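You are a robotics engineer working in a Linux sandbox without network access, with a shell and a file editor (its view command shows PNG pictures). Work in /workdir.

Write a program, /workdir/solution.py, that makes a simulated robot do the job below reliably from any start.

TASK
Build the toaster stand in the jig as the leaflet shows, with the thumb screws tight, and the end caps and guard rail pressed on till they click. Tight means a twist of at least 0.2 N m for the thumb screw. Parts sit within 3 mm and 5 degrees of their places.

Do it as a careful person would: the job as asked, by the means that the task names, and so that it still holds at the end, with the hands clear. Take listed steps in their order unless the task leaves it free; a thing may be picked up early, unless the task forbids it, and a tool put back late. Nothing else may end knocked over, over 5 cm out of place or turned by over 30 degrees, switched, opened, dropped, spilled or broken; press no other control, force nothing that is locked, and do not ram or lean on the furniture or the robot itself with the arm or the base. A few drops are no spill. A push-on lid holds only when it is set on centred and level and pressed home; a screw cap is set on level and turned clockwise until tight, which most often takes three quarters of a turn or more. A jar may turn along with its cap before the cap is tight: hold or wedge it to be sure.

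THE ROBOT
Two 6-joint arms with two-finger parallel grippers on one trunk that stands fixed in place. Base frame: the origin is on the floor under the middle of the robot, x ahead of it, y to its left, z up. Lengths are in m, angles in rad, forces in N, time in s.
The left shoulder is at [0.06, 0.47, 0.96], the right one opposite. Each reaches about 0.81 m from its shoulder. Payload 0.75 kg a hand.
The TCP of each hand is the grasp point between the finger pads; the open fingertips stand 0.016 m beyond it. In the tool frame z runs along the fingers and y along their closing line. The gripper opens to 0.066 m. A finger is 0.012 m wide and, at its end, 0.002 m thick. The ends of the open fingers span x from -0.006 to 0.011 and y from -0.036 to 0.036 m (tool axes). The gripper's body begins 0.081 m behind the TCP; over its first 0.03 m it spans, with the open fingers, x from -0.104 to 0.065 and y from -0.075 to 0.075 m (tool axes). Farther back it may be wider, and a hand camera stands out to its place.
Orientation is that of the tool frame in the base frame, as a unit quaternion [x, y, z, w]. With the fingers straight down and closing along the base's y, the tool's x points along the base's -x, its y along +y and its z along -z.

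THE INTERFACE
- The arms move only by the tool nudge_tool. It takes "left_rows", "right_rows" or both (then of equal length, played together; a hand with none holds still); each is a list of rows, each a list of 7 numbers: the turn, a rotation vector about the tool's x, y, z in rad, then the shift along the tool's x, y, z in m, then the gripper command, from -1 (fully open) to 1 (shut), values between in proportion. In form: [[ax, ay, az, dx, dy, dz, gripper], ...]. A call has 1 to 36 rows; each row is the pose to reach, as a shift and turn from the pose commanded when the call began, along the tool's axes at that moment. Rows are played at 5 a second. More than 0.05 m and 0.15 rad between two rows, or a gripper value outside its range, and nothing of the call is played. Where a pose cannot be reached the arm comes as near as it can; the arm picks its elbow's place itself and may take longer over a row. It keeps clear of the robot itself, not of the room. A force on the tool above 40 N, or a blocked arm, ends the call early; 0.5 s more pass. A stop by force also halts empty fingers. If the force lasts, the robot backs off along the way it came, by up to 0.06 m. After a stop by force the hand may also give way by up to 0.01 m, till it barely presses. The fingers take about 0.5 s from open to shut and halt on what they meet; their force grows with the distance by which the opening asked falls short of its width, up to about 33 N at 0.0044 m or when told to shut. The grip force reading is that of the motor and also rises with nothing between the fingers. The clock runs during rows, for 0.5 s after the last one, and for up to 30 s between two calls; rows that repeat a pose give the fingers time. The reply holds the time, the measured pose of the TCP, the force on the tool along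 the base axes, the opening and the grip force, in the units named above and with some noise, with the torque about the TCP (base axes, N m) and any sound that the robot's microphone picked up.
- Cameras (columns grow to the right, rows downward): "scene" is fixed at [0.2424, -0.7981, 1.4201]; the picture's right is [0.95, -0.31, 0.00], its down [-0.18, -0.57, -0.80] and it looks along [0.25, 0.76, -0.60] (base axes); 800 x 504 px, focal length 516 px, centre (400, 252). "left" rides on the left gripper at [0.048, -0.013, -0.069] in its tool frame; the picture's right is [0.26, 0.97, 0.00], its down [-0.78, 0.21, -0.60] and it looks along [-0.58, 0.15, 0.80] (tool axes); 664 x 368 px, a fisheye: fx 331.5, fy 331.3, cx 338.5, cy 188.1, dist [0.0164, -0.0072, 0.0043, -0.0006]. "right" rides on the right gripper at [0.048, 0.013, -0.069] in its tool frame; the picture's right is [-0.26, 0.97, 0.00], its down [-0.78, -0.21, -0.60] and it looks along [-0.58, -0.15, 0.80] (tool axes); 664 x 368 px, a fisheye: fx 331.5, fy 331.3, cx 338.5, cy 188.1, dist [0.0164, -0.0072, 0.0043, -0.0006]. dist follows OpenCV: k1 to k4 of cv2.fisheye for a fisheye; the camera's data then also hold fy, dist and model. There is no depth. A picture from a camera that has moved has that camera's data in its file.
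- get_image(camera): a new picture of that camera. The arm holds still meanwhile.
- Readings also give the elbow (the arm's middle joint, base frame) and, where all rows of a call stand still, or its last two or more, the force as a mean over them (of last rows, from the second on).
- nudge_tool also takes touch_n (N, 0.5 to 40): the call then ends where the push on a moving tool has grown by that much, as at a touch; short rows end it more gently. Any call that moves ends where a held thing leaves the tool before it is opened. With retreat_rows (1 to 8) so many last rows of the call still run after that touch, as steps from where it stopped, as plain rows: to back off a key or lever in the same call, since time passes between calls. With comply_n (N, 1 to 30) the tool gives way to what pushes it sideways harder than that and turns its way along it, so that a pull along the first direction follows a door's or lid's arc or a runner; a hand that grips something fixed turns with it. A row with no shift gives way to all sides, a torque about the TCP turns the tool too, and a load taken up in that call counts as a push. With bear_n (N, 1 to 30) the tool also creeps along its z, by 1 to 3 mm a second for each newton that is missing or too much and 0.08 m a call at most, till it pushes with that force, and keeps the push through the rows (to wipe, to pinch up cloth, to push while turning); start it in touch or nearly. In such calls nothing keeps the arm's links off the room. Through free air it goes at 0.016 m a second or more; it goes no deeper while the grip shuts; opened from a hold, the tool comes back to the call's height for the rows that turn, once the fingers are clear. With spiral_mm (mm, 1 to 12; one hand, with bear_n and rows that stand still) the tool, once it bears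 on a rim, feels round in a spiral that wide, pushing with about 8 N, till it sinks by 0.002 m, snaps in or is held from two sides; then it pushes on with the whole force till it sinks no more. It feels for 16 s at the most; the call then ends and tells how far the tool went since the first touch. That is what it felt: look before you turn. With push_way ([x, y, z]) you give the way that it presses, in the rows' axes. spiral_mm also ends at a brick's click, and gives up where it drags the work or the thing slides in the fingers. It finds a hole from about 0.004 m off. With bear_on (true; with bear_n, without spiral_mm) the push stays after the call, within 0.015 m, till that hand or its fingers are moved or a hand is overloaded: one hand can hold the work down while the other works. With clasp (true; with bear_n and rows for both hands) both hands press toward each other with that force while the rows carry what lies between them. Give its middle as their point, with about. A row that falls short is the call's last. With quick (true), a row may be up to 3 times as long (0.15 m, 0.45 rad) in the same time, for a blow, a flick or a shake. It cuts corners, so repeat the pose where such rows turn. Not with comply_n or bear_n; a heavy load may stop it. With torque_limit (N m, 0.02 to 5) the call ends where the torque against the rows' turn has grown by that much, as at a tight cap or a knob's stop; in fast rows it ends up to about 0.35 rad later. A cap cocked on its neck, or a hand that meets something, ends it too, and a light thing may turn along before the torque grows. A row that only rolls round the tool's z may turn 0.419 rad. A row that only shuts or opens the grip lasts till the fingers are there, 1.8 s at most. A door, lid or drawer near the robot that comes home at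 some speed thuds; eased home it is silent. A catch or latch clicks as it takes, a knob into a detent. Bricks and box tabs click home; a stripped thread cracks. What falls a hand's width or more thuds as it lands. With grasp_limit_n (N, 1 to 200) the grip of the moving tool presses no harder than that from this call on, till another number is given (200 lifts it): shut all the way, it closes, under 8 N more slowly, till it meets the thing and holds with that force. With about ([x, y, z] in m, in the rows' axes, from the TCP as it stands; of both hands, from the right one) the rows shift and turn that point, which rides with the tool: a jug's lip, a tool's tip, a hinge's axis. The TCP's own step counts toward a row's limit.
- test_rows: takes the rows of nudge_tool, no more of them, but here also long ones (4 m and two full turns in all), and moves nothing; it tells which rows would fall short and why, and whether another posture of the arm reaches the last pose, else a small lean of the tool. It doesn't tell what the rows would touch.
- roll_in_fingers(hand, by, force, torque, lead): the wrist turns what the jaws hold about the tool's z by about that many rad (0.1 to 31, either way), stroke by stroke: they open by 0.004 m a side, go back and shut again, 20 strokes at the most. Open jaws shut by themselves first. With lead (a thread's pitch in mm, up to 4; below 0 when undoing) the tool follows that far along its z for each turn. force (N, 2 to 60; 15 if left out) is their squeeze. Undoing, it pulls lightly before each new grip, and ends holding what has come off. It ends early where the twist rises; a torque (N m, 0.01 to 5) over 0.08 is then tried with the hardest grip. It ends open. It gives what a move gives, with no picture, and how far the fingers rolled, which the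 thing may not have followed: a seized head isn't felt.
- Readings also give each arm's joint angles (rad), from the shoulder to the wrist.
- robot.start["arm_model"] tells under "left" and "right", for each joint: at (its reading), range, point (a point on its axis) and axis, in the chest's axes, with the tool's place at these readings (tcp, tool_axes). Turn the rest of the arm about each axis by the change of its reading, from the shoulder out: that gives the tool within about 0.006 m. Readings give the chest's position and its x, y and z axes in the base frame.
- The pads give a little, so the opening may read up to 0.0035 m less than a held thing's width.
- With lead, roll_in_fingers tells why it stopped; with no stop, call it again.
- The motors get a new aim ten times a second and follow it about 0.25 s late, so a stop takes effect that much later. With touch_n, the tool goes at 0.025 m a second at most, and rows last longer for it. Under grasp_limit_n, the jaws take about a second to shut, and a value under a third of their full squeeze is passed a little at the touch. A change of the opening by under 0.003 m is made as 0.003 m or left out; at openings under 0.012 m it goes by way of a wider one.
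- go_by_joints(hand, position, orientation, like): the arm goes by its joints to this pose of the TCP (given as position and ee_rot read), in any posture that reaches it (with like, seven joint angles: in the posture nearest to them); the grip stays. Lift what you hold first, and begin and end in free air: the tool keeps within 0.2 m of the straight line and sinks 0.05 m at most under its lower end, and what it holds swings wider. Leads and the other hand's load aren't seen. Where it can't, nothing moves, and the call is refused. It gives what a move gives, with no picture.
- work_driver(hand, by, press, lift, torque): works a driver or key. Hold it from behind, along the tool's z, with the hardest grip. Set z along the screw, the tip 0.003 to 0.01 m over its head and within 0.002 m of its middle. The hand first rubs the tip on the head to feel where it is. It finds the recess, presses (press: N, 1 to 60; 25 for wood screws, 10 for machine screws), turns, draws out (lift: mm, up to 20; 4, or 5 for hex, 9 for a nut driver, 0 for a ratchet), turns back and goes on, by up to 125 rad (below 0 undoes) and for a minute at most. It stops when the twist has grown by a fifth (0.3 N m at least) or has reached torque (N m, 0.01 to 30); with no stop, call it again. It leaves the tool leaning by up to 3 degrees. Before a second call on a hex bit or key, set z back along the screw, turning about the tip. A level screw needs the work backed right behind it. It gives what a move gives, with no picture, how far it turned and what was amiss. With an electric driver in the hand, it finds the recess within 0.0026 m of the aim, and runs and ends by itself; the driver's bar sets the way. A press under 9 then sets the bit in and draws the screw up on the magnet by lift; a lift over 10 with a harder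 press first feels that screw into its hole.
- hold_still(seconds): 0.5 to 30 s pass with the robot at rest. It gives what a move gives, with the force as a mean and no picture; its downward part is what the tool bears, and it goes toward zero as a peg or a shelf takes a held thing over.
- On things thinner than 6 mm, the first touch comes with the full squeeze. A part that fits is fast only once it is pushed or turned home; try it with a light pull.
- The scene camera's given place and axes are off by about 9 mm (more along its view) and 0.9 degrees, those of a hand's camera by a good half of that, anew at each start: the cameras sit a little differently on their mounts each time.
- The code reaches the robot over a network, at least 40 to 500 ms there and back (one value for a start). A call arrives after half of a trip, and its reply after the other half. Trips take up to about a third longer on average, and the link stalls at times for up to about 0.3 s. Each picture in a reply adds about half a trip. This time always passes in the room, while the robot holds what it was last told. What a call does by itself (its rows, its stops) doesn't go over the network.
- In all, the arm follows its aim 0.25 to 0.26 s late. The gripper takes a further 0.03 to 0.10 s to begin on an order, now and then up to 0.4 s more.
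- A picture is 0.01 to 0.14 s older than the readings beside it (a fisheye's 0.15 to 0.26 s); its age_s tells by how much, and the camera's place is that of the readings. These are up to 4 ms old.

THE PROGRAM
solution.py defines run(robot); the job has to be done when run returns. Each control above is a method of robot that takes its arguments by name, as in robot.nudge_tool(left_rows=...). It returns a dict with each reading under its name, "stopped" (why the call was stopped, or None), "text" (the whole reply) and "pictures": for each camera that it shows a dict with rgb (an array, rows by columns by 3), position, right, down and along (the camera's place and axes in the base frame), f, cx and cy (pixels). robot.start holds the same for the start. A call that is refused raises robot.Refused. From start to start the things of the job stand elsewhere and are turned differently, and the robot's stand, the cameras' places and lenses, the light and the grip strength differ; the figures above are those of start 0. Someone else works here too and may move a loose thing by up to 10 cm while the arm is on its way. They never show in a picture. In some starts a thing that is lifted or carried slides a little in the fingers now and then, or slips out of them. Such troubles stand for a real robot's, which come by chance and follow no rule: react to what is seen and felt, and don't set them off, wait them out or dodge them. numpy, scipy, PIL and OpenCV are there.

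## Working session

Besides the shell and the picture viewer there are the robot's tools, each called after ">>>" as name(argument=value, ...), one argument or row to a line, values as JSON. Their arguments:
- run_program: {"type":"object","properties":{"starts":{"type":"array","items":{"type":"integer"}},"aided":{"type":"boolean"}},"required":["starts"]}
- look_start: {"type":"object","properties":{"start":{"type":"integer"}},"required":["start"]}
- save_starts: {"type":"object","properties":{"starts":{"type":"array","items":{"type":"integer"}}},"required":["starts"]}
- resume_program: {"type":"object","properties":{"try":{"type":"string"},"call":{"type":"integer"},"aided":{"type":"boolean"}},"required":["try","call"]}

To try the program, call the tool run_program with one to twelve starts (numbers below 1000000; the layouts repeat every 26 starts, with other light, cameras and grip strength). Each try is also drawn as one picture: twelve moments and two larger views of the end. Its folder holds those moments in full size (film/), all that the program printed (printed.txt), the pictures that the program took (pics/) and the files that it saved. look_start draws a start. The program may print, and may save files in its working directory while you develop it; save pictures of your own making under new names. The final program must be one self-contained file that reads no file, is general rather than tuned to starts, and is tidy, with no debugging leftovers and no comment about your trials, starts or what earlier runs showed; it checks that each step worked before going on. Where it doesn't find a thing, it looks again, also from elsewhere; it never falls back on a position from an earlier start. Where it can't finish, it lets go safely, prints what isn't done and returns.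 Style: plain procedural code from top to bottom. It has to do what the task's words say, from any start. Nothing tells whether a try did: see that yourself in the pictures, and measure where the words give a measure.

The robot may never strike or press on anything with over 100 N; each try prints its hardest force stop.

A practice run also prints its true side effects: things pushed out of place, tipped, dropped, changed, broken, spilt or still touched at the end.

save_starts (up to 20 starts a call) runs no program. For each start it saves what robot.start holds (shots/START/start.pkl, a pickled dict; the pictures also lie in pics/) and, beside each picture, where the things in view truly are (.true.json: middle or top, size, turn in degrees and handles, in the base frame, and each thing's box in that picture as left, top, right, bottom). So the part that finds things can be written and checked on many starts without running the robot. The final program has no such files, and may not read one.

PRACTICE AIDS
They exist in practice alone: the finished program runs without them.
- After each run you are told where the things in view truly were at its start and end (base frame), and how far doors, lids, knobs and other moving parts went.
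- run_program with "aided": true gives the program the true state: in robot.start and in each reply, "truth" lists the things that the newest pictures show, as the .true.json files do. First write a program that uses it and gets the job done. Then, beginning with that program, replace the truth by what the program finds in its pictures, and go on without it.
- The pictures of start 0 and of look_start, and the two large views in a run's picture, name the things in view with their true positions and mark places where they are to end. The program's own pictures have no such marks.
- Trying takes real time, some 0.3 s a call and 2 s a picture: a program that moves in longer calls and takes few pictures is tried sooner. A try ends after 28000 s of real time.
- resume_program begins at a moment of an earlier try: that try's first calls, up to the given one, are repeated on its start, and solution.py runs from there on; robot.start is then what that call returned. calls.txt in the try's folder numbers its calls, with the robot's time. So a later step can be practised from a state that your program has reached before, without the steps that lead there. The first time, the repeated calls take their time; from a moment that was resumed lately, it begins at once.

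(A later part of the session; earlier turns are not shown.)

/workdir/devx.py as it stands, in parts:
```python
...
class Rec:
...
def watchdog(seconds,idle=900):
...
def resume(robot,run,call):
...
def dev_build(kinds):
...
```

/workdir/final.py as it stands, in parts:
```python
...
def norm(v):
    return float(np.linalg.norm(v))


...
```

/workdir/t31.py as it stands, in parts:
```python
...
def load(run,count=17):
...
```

```bash
cd /workdir; cp solution.py final_052.py; ls runs/052_start224 runs/052_start224/film; head -5 runs/052_start224/calls.txt; ls runs/052_start224/pics | tail -4; python -c "
from PIL import Image;import glob
print(Image.open('runs/052_start224/film.png').size,[Image.open(f).size for f in sorted(glob.glob('runs/052_start224/film/*.png'))][-3:])"; cat src/m_fasten.py | grep -v '#D'
```

```text
runs/052_start224:
calls.txt
film
film.png
pics
printed.txt
solution.py

runs/052_start224/film:
00_0s.png
01_55s.png
02_200s.png
03_323s.png
04_512s.png
05_792s.png
06_1208s.png
07_1492s.png
08_1837s.png
09_2268s.png
10_3099s.png
11_3448s.png
1 5.6 s nudge_tool
2 8.2 s nudge_tool
3 8.5 s get_image
4 13.6 s nudge_tool
5 14.8 s nudge_tool
996_left.json
996_left.png
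997_right.json
997_right.png
(1280, 1000) [(640, 400), (640, 400), (640, 400)]


# ---------------------------------------------------------------- screws

KNOB, KNOB_MARGIN, STROKE_STEP, PITCH, TIGHT = 0.0252, 0.006, 6 * DEG, 0.001, 0.2


def screw_frame(seat):
    """The seat of a screw, with the base's axes as far as the shelf is level."""
    T = goal_of(seat)
    return pose(T[:3, 3], axes_from(T[:3, 2], Y))


def stroke_poses(seat, grip, angles, height):
    return np.array([screw_frame(seat) @ pose(height * Z, turn(angle * Z)) @ grip for angle in angles])


def stroke_costs(arm, tools, screw):
    """How hard it is to have the open hand at each of a row of poses on a knob."""
    gaps = room_gap(hand_at(arm, tools, np.full(len(tools), KNOB + 2 * KNOB_MARGIN)), obstacles([screw]))
    return reach_cost(arm, 0, tools, raised(tools, 0.006), backed(tools, 0.02)) + 2 * ramp(gaps, 7 * MM, 0) + 9 * (gaps < 2 * MM)


def stroke_plan(arm, seat):
    """The grip on a knob and the angles, clockwise, of the stroke that turns it fastest and with most ease."""
    angles, best = -np.arange(81) * STROKE_STEP, Record(merit=0)
    for grip, _, cost in pinches((0, 0, 21), X, -Z, KNOB / MM, range(-85, 86, 5), [7, 11]):
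        tools = stroke_poses(seat, grip, angles, 0)
        costs = stroke_costs(arm, tools, seat.thing) + cost
        swings = np.abs(np.diff(readings_for(arm, tools), axis=0)).max(1)
        for first in range(60):
            for last in range(first + 1, first + 21):
                if max(costs[first], costs[last]) > 5 or swings[last - 1] > 0.4:
                    break
                duration = 4 + 1.2 * np.maximum(swings[first:last], 0.15).sum()
                merit = (last - first) / (1 + costs[first:last + 1].max()) / duration
                if merit > best.merit:
                    best = Record(merit=merit, arm=arm, grip=grip, angles=angles[first:last + 1])
    return best


def swing(arm, poses, grip):
    """Shut or open the fingers, then go briskly through some poses; gives the twist about the upright at the end."""
    arm.grip = grip
    aims = aims_for(arm, paced(arm, readings_for(arm, poses), 2))
    return play(arm, np.vstack([arm.aim, aims, aims[-1]]), free=grip < 1, quick=True)[arm.name + "_wrist_torque"][2]


def start_thread(arm, seat):
    """Turn a screw that has just been set in, as far as the hand comes with it."""
    axis = screw_frame(seat)
    tools = np.array([turned(arm.pose, -k * STROKE_STEP * axis[:3, 2], axis[:3, 3]) for k in range(21)])
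    q = readings_for(arm, tools)
    easy = (stroke_costs(arm, tools, arm.held) < 4) & (gap_between(arm, q) > 0.02)
    count = np.cumprod(easy[1:] & (np.abs(np.diff(q, axis=0)).max(1) < 0.4)).sum()
    if count:
        follow(arm, paced(arm, readings_for(arm, raised(tools[:count + 1], -2 * MM))), free=False)
    seat.turned = count * STROKE_STEP


def return_stroke(arm, poses):
    swing(arm, poses[::-1], grip_for(KNOB + 2 * KNOB_MARGIN))
    across, along = off_target(arm, poses[0], [PADS], poses[0][:3, 2])
    if across > 2 * MM or abs(along) > 2.5 * MM:
        approach(arm, poses[0], 0, 1.2 * MM)


def twist_borne(arm, poses):
    """The most twist that the shut fingers put on a knob, over what the same steps take with open fingers."""
    felt = []
    for grip in (arm.grip, 1.0):
        felt.append([swing(arm, poses[k:k + 2], grip) for k in range(len(poses) - 1)])
        return_stroke(arm, poses)
    return np.max(np.subtract(felt[1], felt[0]))


def tighten(seat):
    """Turn a screw stroke by stroke till it is down and the fingers, at their hardest grip, slip on its knob."""
    screw = seat.thing
    plan = max((stroke_plan(arm, seat) for arm in world.arms.values()), key=lambda each: each.merit)
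    if not plan.merit:
        raise Trouble("it is out of reach")
    arm, twists = plan.arm, []

    def poses():
        return stroke_poses(seat, plan.grip, plan.angles, max(RESTING["screw"] - PITCH * seat.turned / (2 * np.pi), 0))

    if gap_between(arm, readings_for(arm, poses())).min() < FAR:
        park(other_arm(arm))
    arm.grip = grip_for(KNOB + 2 * KNOB_MARGIN)
    go_to(arm, backed(poses()[0], BACK_OFF))
    look_at(arm.name, screw)
    if not (approach(arm, poses()[0], 0.02, 1.5 * MM) and approach(arm, poses()[0], 0, 1.2 * MM)):
        let_go(arm, KNOB + 2 * KNOB_MARGIN)
        raise Trouble("the fingers do not get to its knob")
    down, twist = 2 * np.pi * RESTING["screw"] / PITCH, 0
    for last in max(seat.turned, down) + np.array([1.2, 2.5, 4, 7]):
        for _ in range(200):
            if seat.turned > last:
                break
            twists.append(swing(arm, raised(poses(), -1.5 * MM), 1.0))
            seat.turned += np.ptp(plan.angles)
            return_stroke(arm, poses())
            if len(twists) > 4 and min(twists[-2:]) > np.median(twists) + TIGHT:
                break
        twist = twist_borne(arm, poses()[:6])
        if twist > TIGHT + 0.03:
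            break
    glide(arm, backed(arm.pose, BACK_OFF))
    unsettle_stand()
    set_place(screw, raised(goal_of(seat), 0.003), size_of(1, (0.5, 0.5, 3)), seat.base)
    for watcher, far in ((arm, 0.16), (other_arm(arm), 0.2), (arm, 0.25)):
        if go_to_see(watcher, carry(goal_of(seat), (0, 0, 0.014)), 0.1, far, [carry(goal_of(seat), (0, 0, 0.2))], 10 * DEG):
            view = look_at(watcher.name, screw)
            if shows(view, screw) and height_over(screw, goal_of(seat)) < 1.5 * MM:
                break
    else:
        seat.turned = down * (1 - height_over(screw, goal_of(seat)) / RESTING["screw"])
        raise Trouble("it has not gone down")
    if twist < TIGHT:
        raise Trouble("it is not felt to be tight")
    seat.fast = True


# ---------------------------------------------------------------- push fits

def press(arm, point, forces):
    """Bear down on a point harder and harder till it clicks; the aims allow for the give of the joints."""
    q, clicks, height = arm.q, world.clicks, arm.pose[2, 3]
    give = give_under(arm, -Z, point)
    for force in forces:
        aim = np.clip(aims_for(arm, q[None])[0] + force * give, LOW - 0.1, HIGH)
        reply = play(arm, np.linspace(arm.aim, aim, 4)[[1, 2, 3, 3]], free=False)
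        if world.clicks > clicks or reply["stopped"] or arm.pose[2, 3] < height - 7 * MM:
            break
    follow(arm, [arm.q, arm.q], free=False)
    unsettle_stand()
    return world.clicks > clicks


def press_on_top(seat):
    """Press a part home with the tips of the shut fingers."""
    thing = seat.thing
    top = np.array([0, 0, thing.form.high[2]])
    azimuths = range(0, 180, 10) if seat.kind == "cap" else range(-40, 41, 10)
    tilts = range(-80, 81, 10) if seat.kind == "cap" else (-75, -65, -55, 55, 65, 75)
    tools = place(thing) @ [grip for a in azimuths for grip, _, _ in pinches(top / MM, turn(a * DEG * Z) @ X, -Z, 0, tilts, [12])]
    options = []
    for arm in world.arms.values():
        touching = tools.copy()
        for _ in range(12):
            touching[room_gap(hand_at(arm, touching, np.zeros(len(tools))), [(thing.form, place(thing))]) < 0, 2, 3] += MM
        costs = reach_cost(arm, 0, touching, raised(touching, 0.02), raised(touching, -0.03)) + RANDOM.random(len(tools))
        costs += room_cost(arm, raised(touching, -2 * MM), np.full(len(tools), -2 * MARGINS[-1]), 0.02, obstacles([thing]))[0]
        options.append((costs.min(), arm, touching[costs.argmin()]))
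    cost, arm, T = min(options, key=lambda option: option[0])
    if not np.isfinite(cost):
        raise Trouble("it is out of reach")
    arm.grip, grip = 1.0, inverse(place(thing)) @ T
    go_to(arm, raised(T, 0.02))
    look_at(arm.name, thing)
    T = place(thing) @ grip
    bring(arm, raised(T, 0.004), [PADS], -Z, 1.2 * MM, 3)
    glide(arm, raised(T, -0.003), speed=0.15, free=False)
    seat.fast = press(arm, carry(place(thing), top), (15, 22, 29, 35, 40))
    glide(arm, raised(T, 0.03), free=False)
    if not seat.fast:
        raise Trouble("it has not clicked")
```

View /workdir/runs/052_start235/film.png

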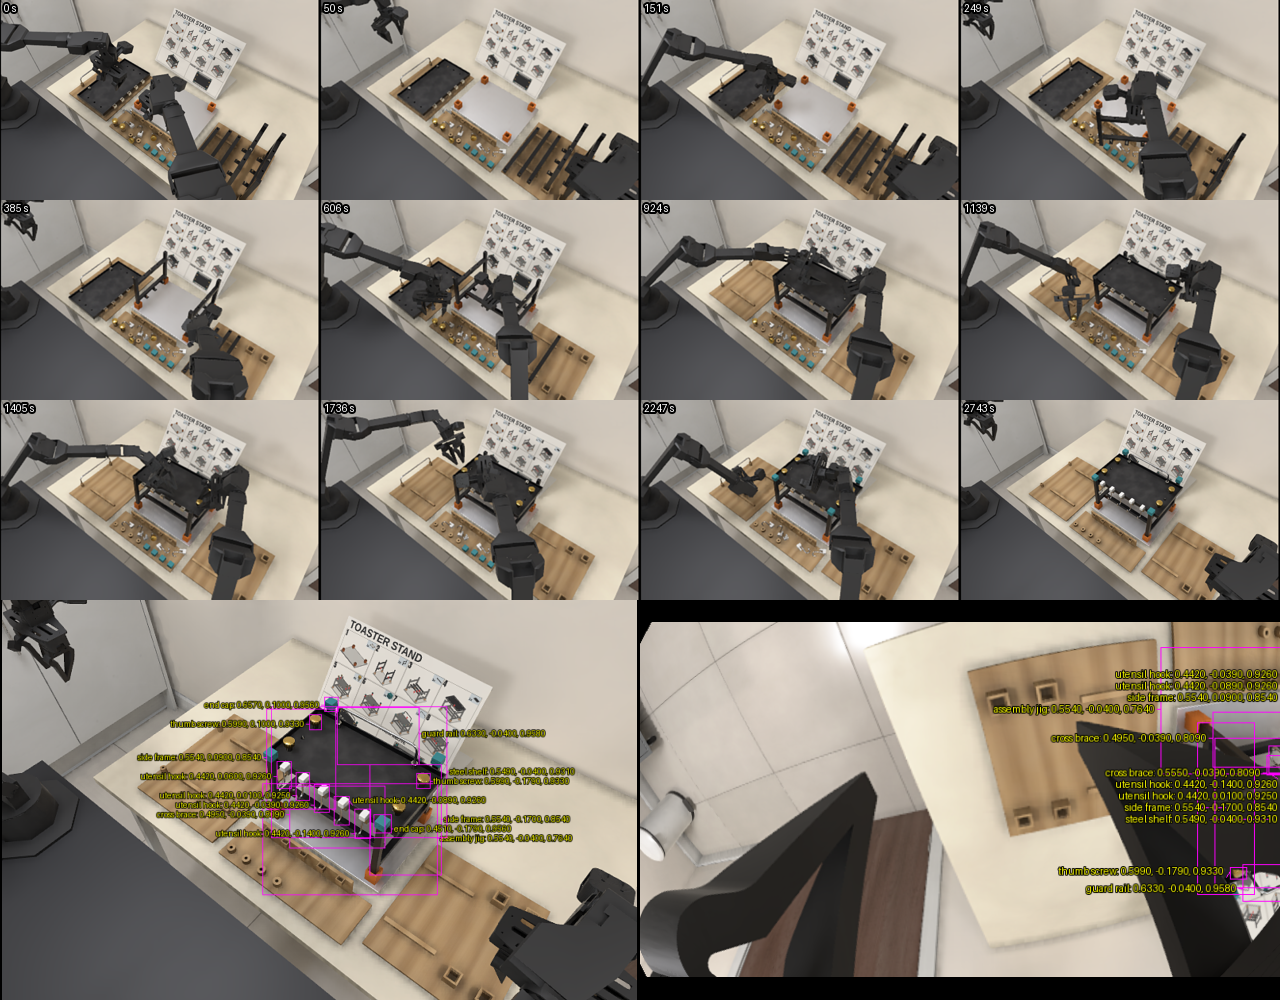

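```bash
cd /workdir && python - <<'E'
import cv2,glob,numpy as np
ims=[]
for s in range(224,236):
    im=cv2.imread(sorted(glob.glob(f'runs/052_start{s}/film/*.png'))[-1])
    hsv=cv2.cvtColor(im,cv2.COLOR_BGR2HSV);m=(abs(hsv[...,0].astype(int)-93)<10)&(hsv[...,1]>110)&(hsv[...,2]>60)
    y,x=np.nonzero(m);cx,cy=(x.min()+x.max())//2,(y.min()+y.max())//2+35
    c=cv2.getRectSubPix(im,(270,240),(float(cx),float(cy)));c=cv2.resize(c,None,fx=1.85,fy=1.85,interpolation=cv2.INTER_CUBIC)
    c=(255*(c/255.)**.75).astype(np.uint8);cv2.putText(c,str(s),(5,22),0,.8,(255,0,255),2);ims.append(c)
cv2.imwrite('v/end052.png',np.vstack([np.hstack(ims[i:i+4]) for i in (0,4,8)]))
E
```

```text
(no output)
```

View /workdir/v/end052.png

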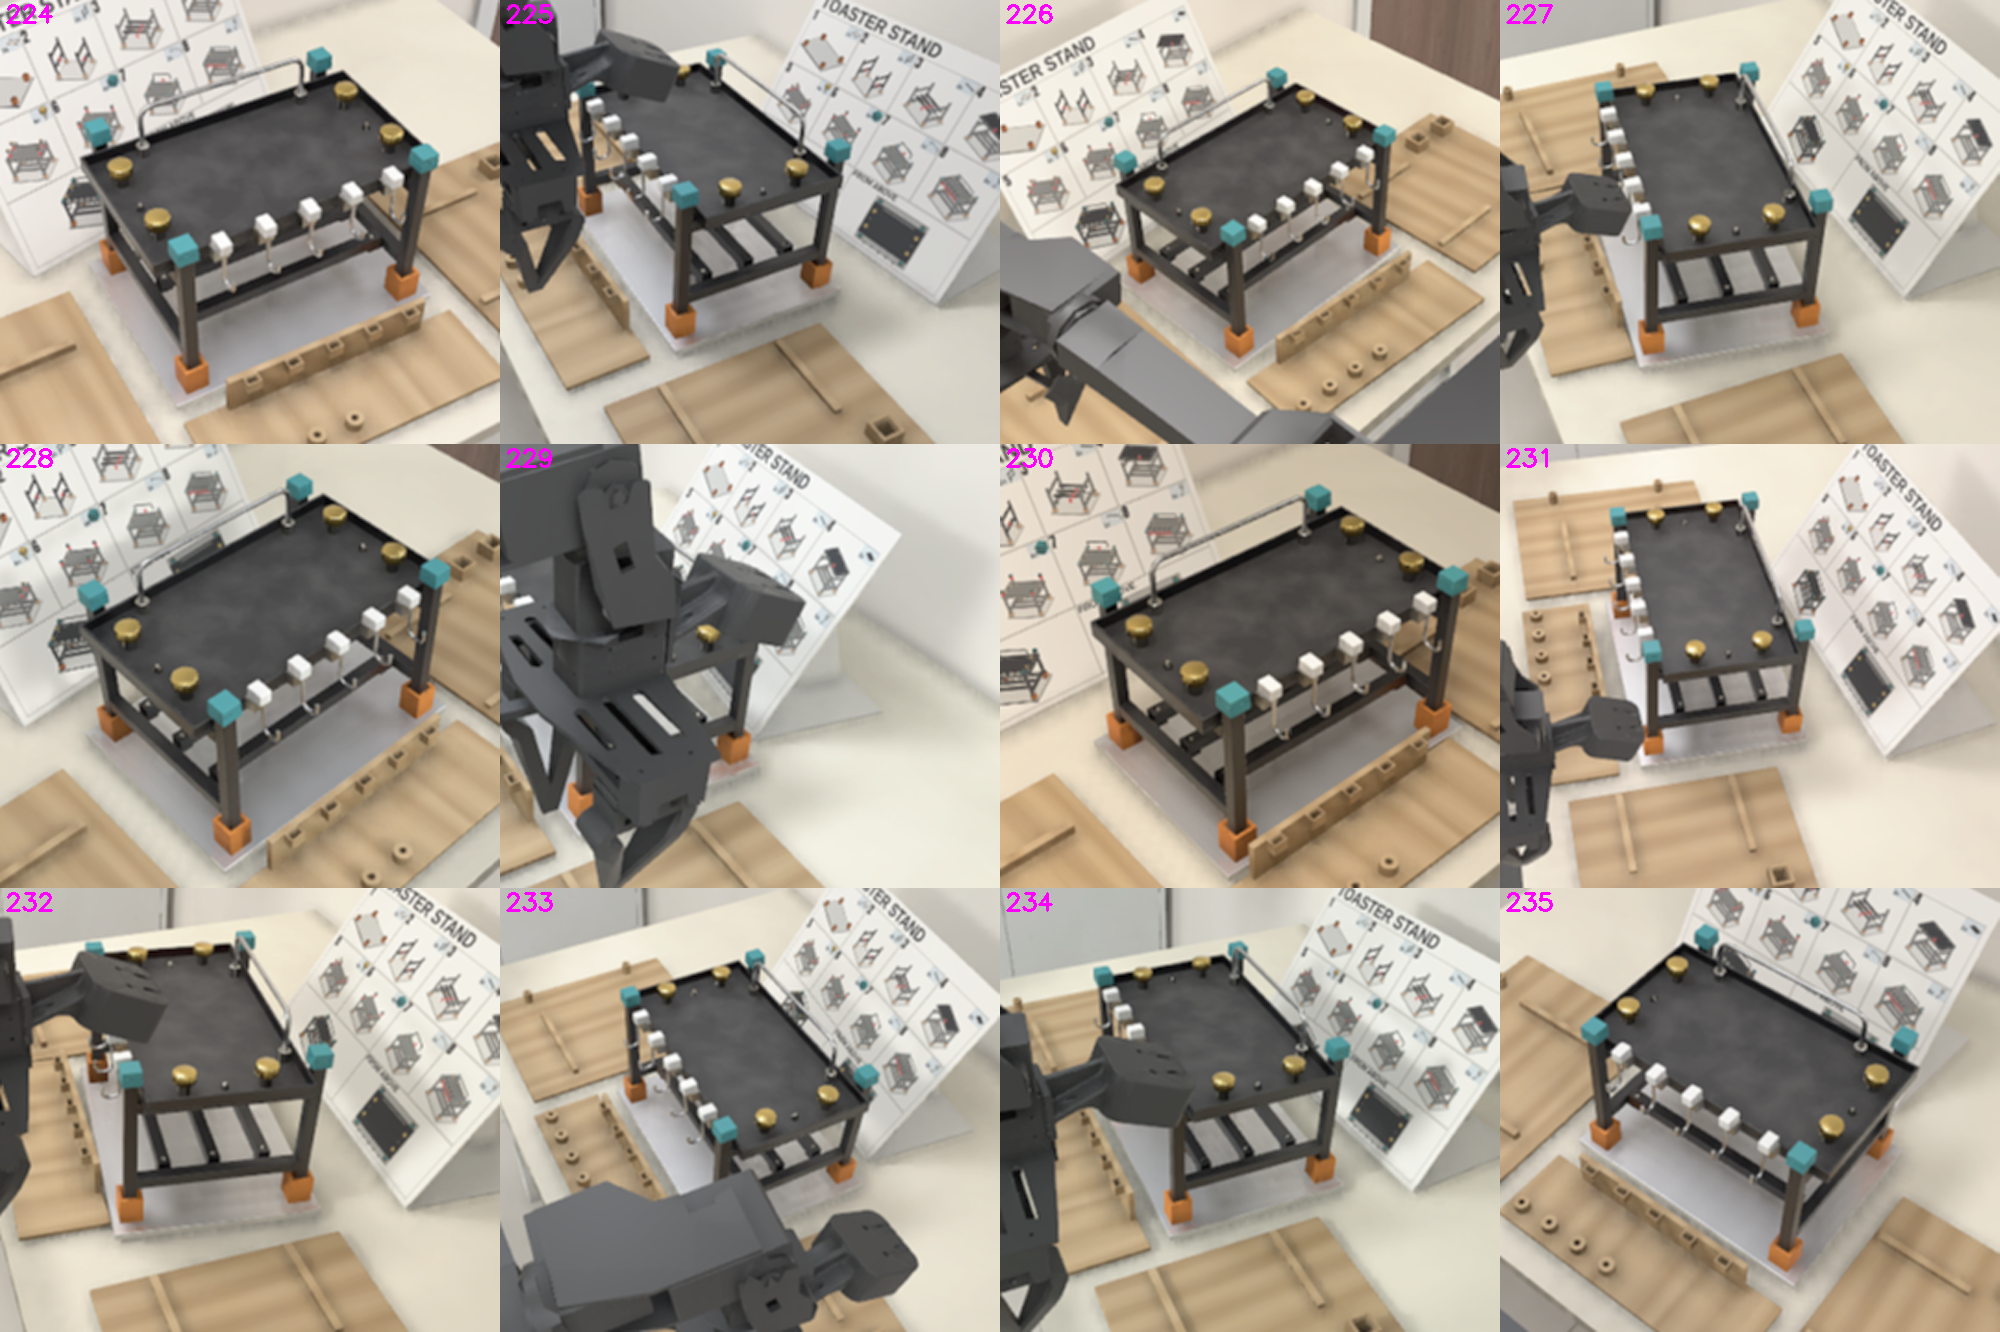

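```bash
cd /workdir && python - <<'E'
import cv2,glob,numpy as np
def pics(s): return sorted(glob.glob(f'runs/052_start{s}/pics/*.png'),key=lambda f:int(f.split('/')[-1].split('_')[0]))
fs=[]
for s,k in ((229,3),(225,2),(232,1),(234,2),(224,2),(235,2)):
    p=[f for f in pics(s) if 'scene' not in f];fs+=[(s,f) for f in p[-k:]]
ims=[]
for s,f in fs:
    c=cv2.imread(f);c=(255*(c/255.)**.7).astype(np.uint8);cv2.putText(c,f'{s} {f.split("/")[-1]}',(5,22),0,.7,(255,0,255),2);ims.append(c)
cv2.imwrite('v/last052.png',np.vstack([np.hstack(ims[i:i+3]) for i in range(0,12,3)]))
E
```

```text
(no output)
```

View /workdir/v/last052.png

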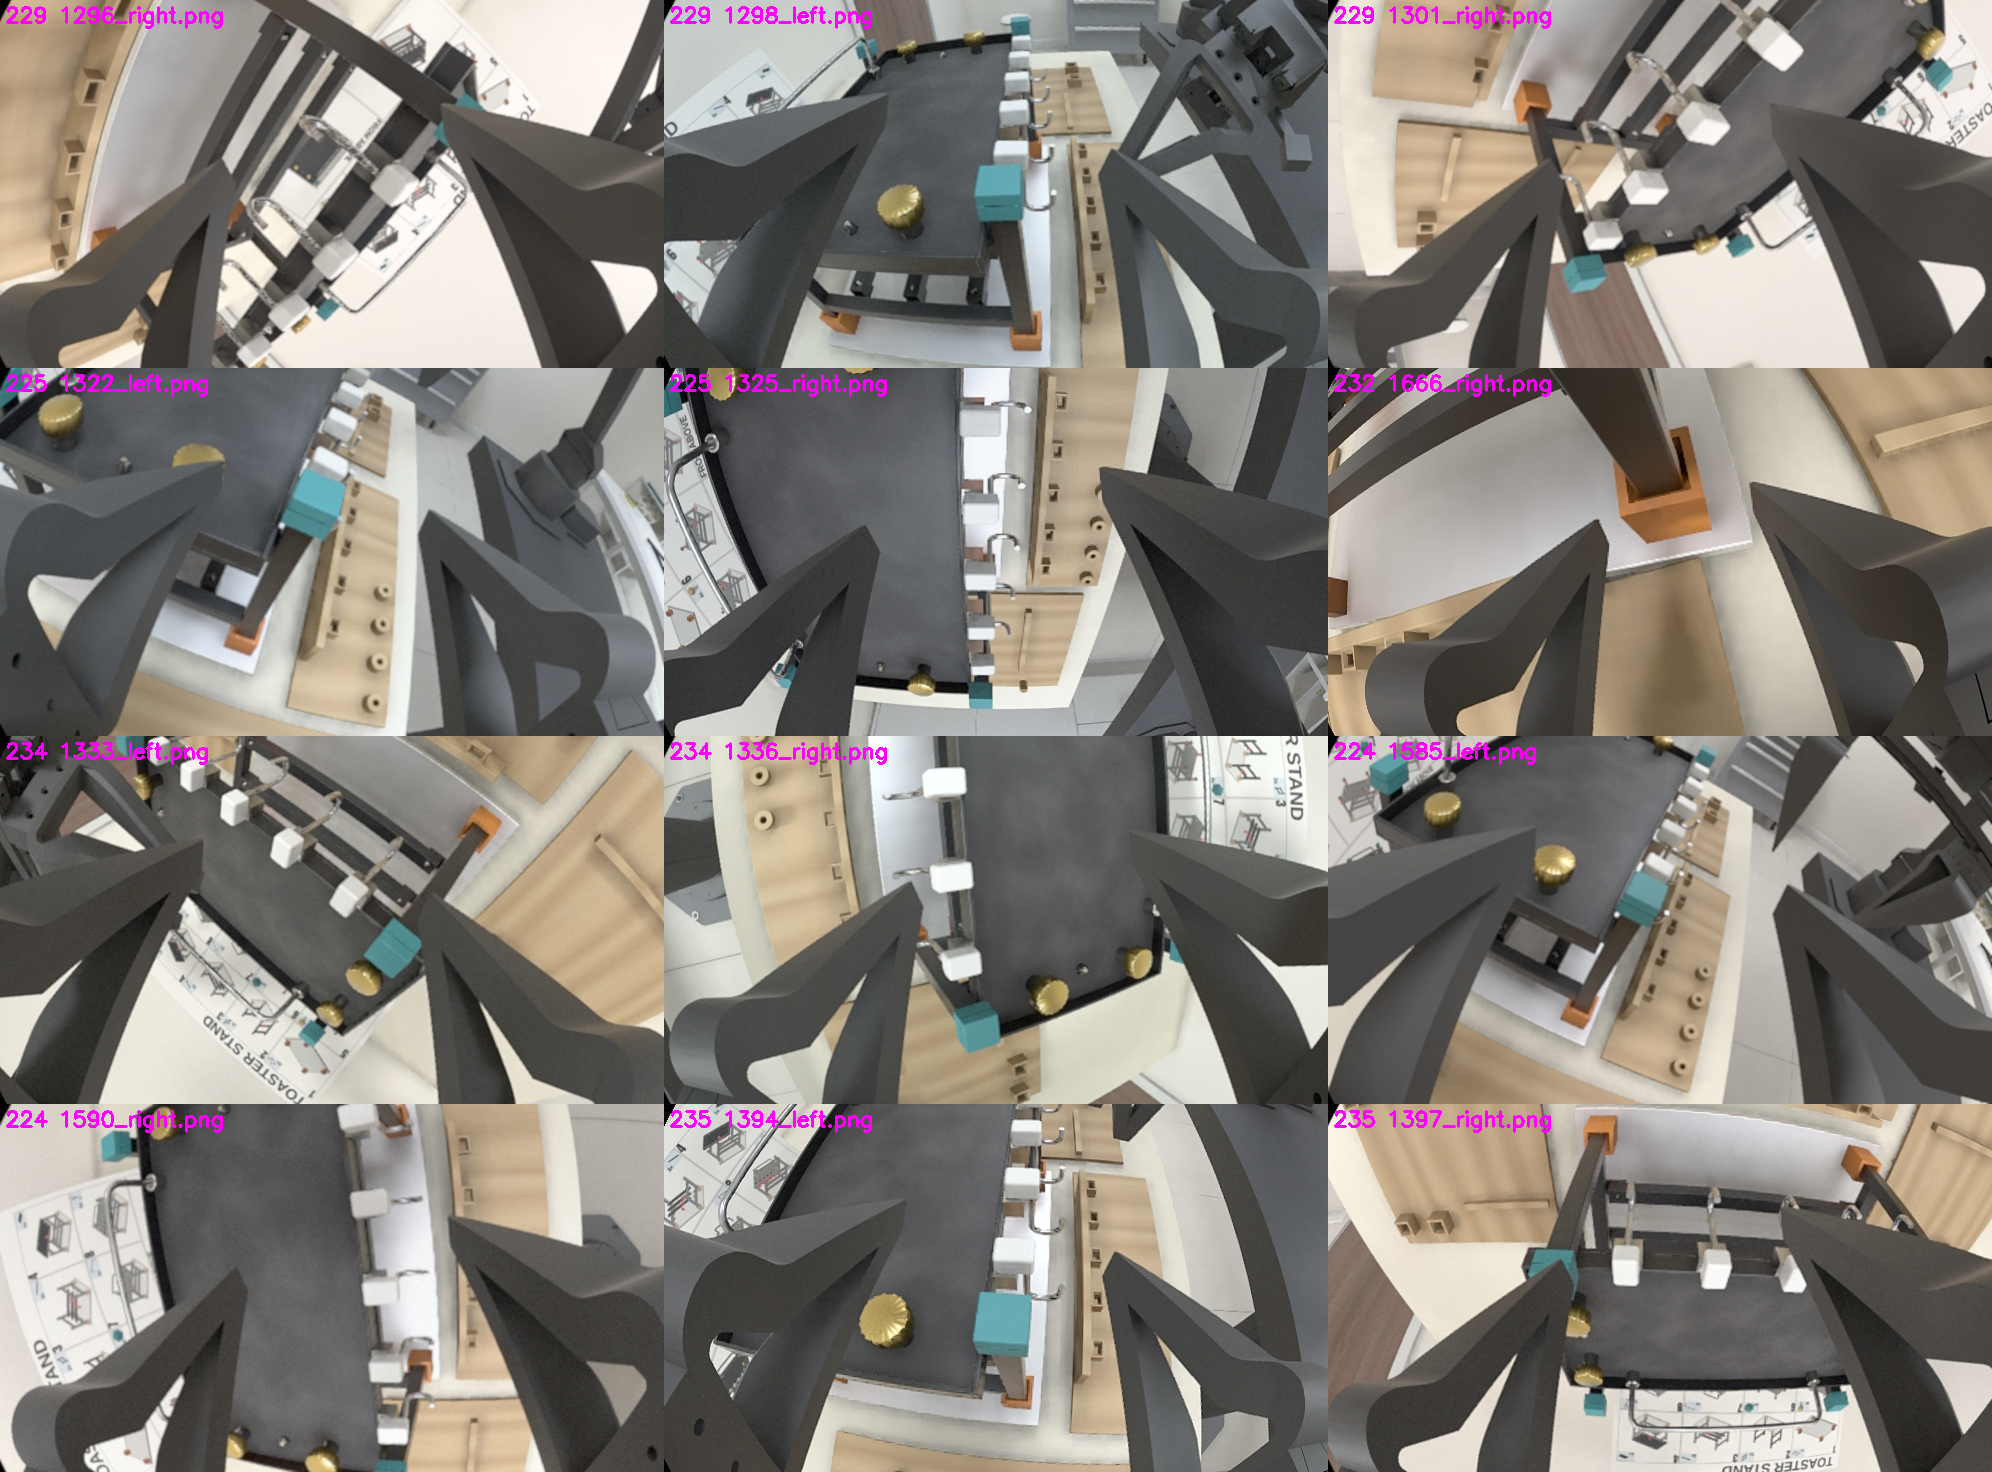

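```bash
cd /workdir && python - <<'E'
import cv2,glob,json,numpy as np
ims=[]
for s,(jx,jy) in ((224,(.604,-.24)),(235,(.554,-.04))):
    fs=sorted(glob.glob(f'runs/052_start{s}/pics/*.png'),key=lambda f:int(f.split('/')[-1].split('_')[0]));out=[]
    for f in fs[::-1]:
        if 'scene' in f: continue
        d=json.load(open(f[:-3]+'json'));p=np.array(d['position']);t=np.array([jx+.06,jy,.809])-p
        c=t@np.array([d['right'],d['down'],d['along']]).T
        ang=np.arccos(c[2]/np.linalg.norm(c))
        if p[2]<.91 and ang<.5 and c[1]<0.1*c[2] and np.linalg.norm(t)<.36 and (not out or out[-1][0]-int(f.split('/')[-1].split('_')[0])>25): out.append((int(f.split('/')[-1].split('_')[0]),f))
        if len(out)==4: break
    for n,f in out+[out[-1]]*(4-len(out)):
        c=cv2.imread(f);c=(255*(c/255.)**.6).astype(np.uint8);cv2.putText(c,f'{s} {f.split("/")[-1]}',(5,22),0,.7,(255,0,255),2);ims.append(c)
    for k in (5,6):
        c=cv2.imread(sorted(glob.glob(f'runs/052_start{s}/film/*.png'))[k+(s==224)*0]);c=cv2.resize(c[60:300,120:553],(664,368));c=(255*(c/255.)**.7).astype(np.uint8);cv2.putText(c,f'{s} film {k}',(5,22),0,.7,(255,0,255),2);ims.append(c)
cv2.imwrite('v/br052.png',np.vstack([np.hstack(ims[i:i+3]) for i in range(0,12,3)]))
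E
```

```text
(no output)
```

View /workdir/v/br052.png

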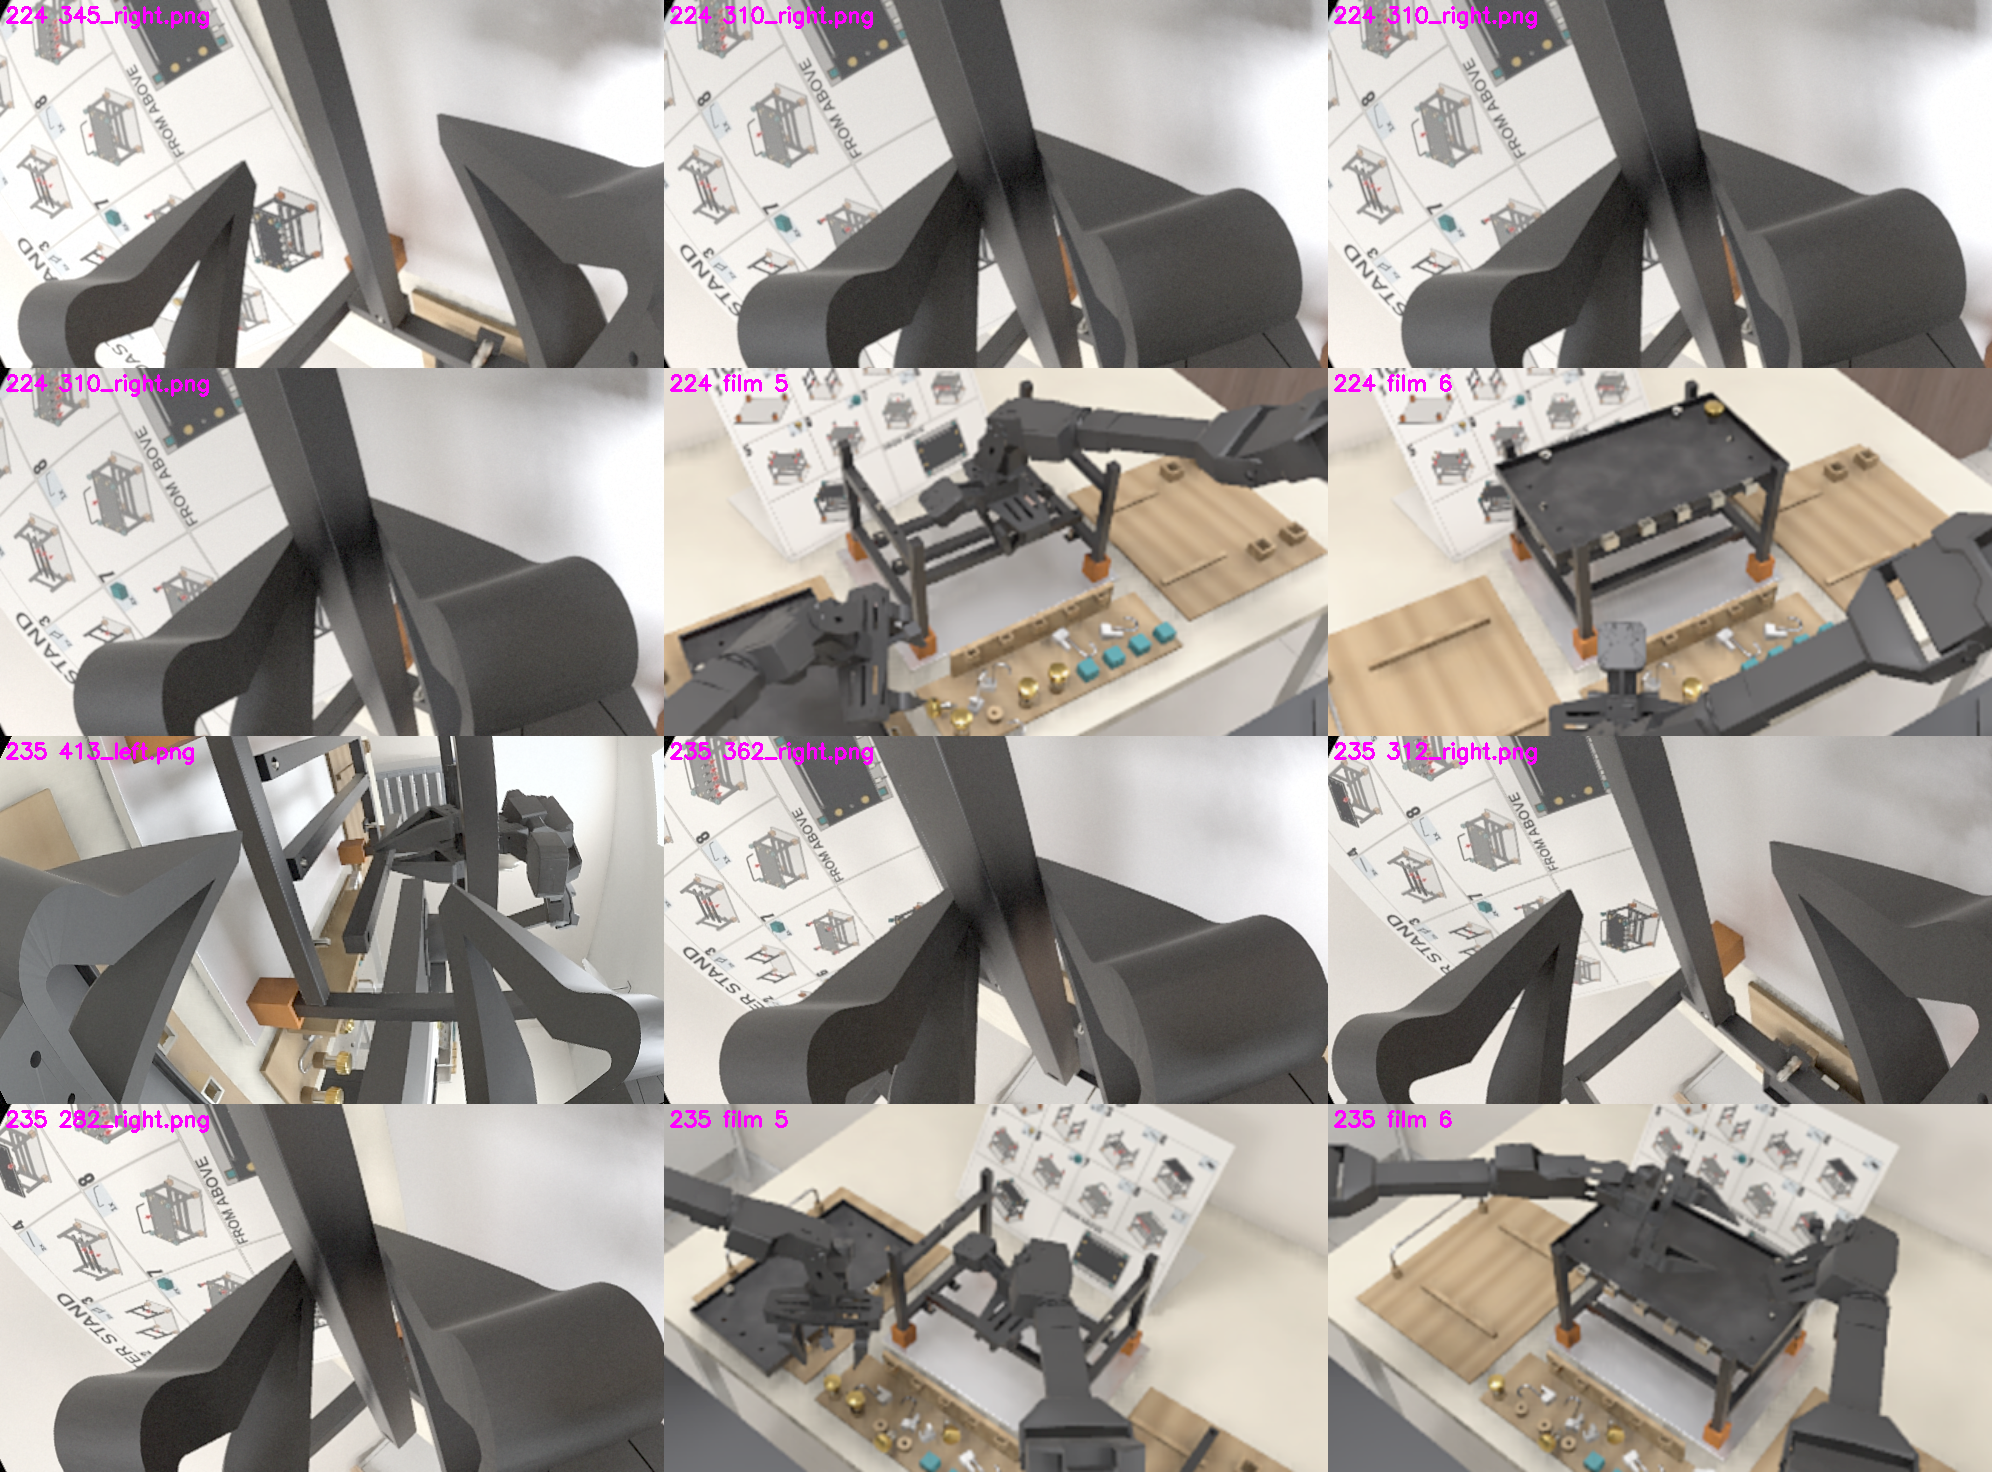

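```bash
cd /workdir && cmp solution.py final_052.py && cmp solution.py runs/052_start235/solution.py && echo same; grep -m1 "PLAN frame" runs/051_start221/log.txt | cut -c1-60; n=$(grep -m1 "PLAN frame" runs/051_start221/log.txt | cut -d' ' -f1); cat > solution.py <<E
exec(open('/workdir/final.py').read());exec(open('/workdir/devx.py').read())
def run(robot):
    watchdog(900);Rec.limit=800;resume(Rec(robot),'051_start221',$n)
    try: print(dev_build(['frame']))
    except TimeoutError as e: print(e)
E
echo $n
```

```text
same
107 545/52 PLAN frame 8 direct 3.39 r t90 az-90 m9 [ 62   3 
107
```

>>> resume_program(
  try="051_start221",
  call=107,
)

```text
start 221: the program ran to its end; ended at 531 s after 80 calls; force stops 1, the hardest at 40 N; side effects: none; picture: runs/053_start221/film.png
truly, at the start (base frame, m): assembly jig middle [0.553, -0.09, 0.764], turned -90.0 degrees; side frame middle [0.468, -0.46, 0.851], turned 90.0 degrees; side frame middle [0.468, -0.525, 0.851], turned 90.0 degrees; cross brace middle [0.517, -0.276, 0.747], turned -1.0 degrees; cross brace middle [0.468, -0.362, 0.764], turned 0.0 degrees; cross brace middle [0.468, -0.406, 0.764], turned 0.0 degrees; steel shelf middle [0.473, 0.222, 0.77], turned 0.0 degrees; utensil hook middle [0.36, -0.004, 0.754], turned -153.0 degrees; utensil hook middle [0.368, -0.04, 0.784], turned -90.0 degrees; utensil hook middle [0.367, -0.085, 0.754], turned 79.0 degrees; utensil hook middle [0.363, -0.139, 0.754], turned -88.0 degrees; utensil hook middle [0.35, -0.254, 0.754], turned 111.0 degrees; guard rail middle [0.473, 0.365, 0.781], turned 0.0 degrees; thumb screw middle [0.347, 0.071, 0.758], turned -97.0 degrees; end cap middle [0.311, -0.122, 0.758],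 turned -90.0 degrees; thumb screw middle [0.288, 0.044, 0.756], turned 117.0 degrees
truly, at the end (base frame, m): assembly jig middle [0.553, -0.09, 0.764], turned -90.0 degrees; side frame middle [0.553, 0.04, 0.854], turned -90.0 degrees; side frame middle [0.553, -0.22, 0.855], turned 90.0 degrees; cross brace middle [0.467, -0.318, 0.764], turned 0.0 degrees; cross brace middle [0.468, -0.362, 0.764], turned 0.0 degrees; cross brace middle [0.468, -0.406, 0.764], turned 0.0 degrees; steel shelf middle [0.434, 0.24, 0.77], turned -1.0 degrees; utensil hook middle [0.359, -0.005, 0.754], turned -153.0 degrees; utensil hook middle [0.367, -0.04, 0.784], turned -90.0 degrees; utensil hook middle [0.366, -0.085, 0.754], turned 80.0 degrees; utensil hook middle [0.362, -0.139, 0.754], turned -87.0 degrees; utensil hook middle [0.35, -0.254, 0.754], turned 112.0 degrees; guard rail middle [0.473, 0.365, 0.781], turned 0.0 degrees; thumb screw middle [0.346, 0.07, 0.758], turned -97.0 degrees; end cap middle [0.31, -0.122, 0.758], turned -90.0 degrees; thumb screw middle [0.287, 0.043, 0.756], turned 120.0 degrees
left side frame: things are not where they were
True
```

```bash
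cd /workdir && cp final_052.py solution.py && cmp solution.py runs/052_start235/solution.py && echo "restored: same as the tested file"; d=$(ls -d runs/053*); grep "PLAN\|TROUBLE\|!!\|seen\|DONE" $d/log.txt | cut -c1-150; wc -l solution.py; tail -16 solution.py
```

```text
restored: same as the tested file
107 203/2 PLAN frame 8 direct 4.40 r t90 az-90 m9 [ 25   3 162] -> r t90 az90 m9 [ 25   3 162] left side frame 0
115 215/2 PLAN frame 8 direct 4.25 r t90 az-90 m5 [ 24   3 162] -> r t91 az90 m9 [ 24   3 162] left side frame 0
125 248/4 TROUBLE things are not where they were
125 248/4 PLAN frame 8 direct 1.59 r t92 az89 m5 [ 25   2 163] -> r t85 az84 m9 [ 25   2 163] left side frame 0
126 250/4 !! nudge_tool stopped in row 4 (right hand): the force on the tool passed its limit at 40 N (the readings are from after the stop); the comm
156 325/6 seen left side frame 0.79 953.0 True
156 325/6 DONE left side frame True
156 325/6 PLAN frame 7 direct 1.56 r t20 az0 m9 [  2   0 166] -> r t20 az0 m9 [  2   0 166] right side frame 0
165 340/7 PLAN frame 7 direct 1.57 r t20 az-0 m5 [  2   0 166] -> r t20 az-0 m9 [  2   0 166] right side frame 0
187 385/9 seen right side frame 0.81 757.0 True
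187 385/9 DONE right side frame True
3612 solution.py
    print("Not done: " + ", ".join(undone) if undone else "The toaster stand is built.")


def run(robot):
    set_up(robot)
    try:
        survey()
        clear_the_way()
        for _ in range(3):
            if build() and inspect():
                break
        try_thrice("jig", put_jig_back)
    except Trouble as trouble:
        print(trouble)
    stand_clear()
    report()
```

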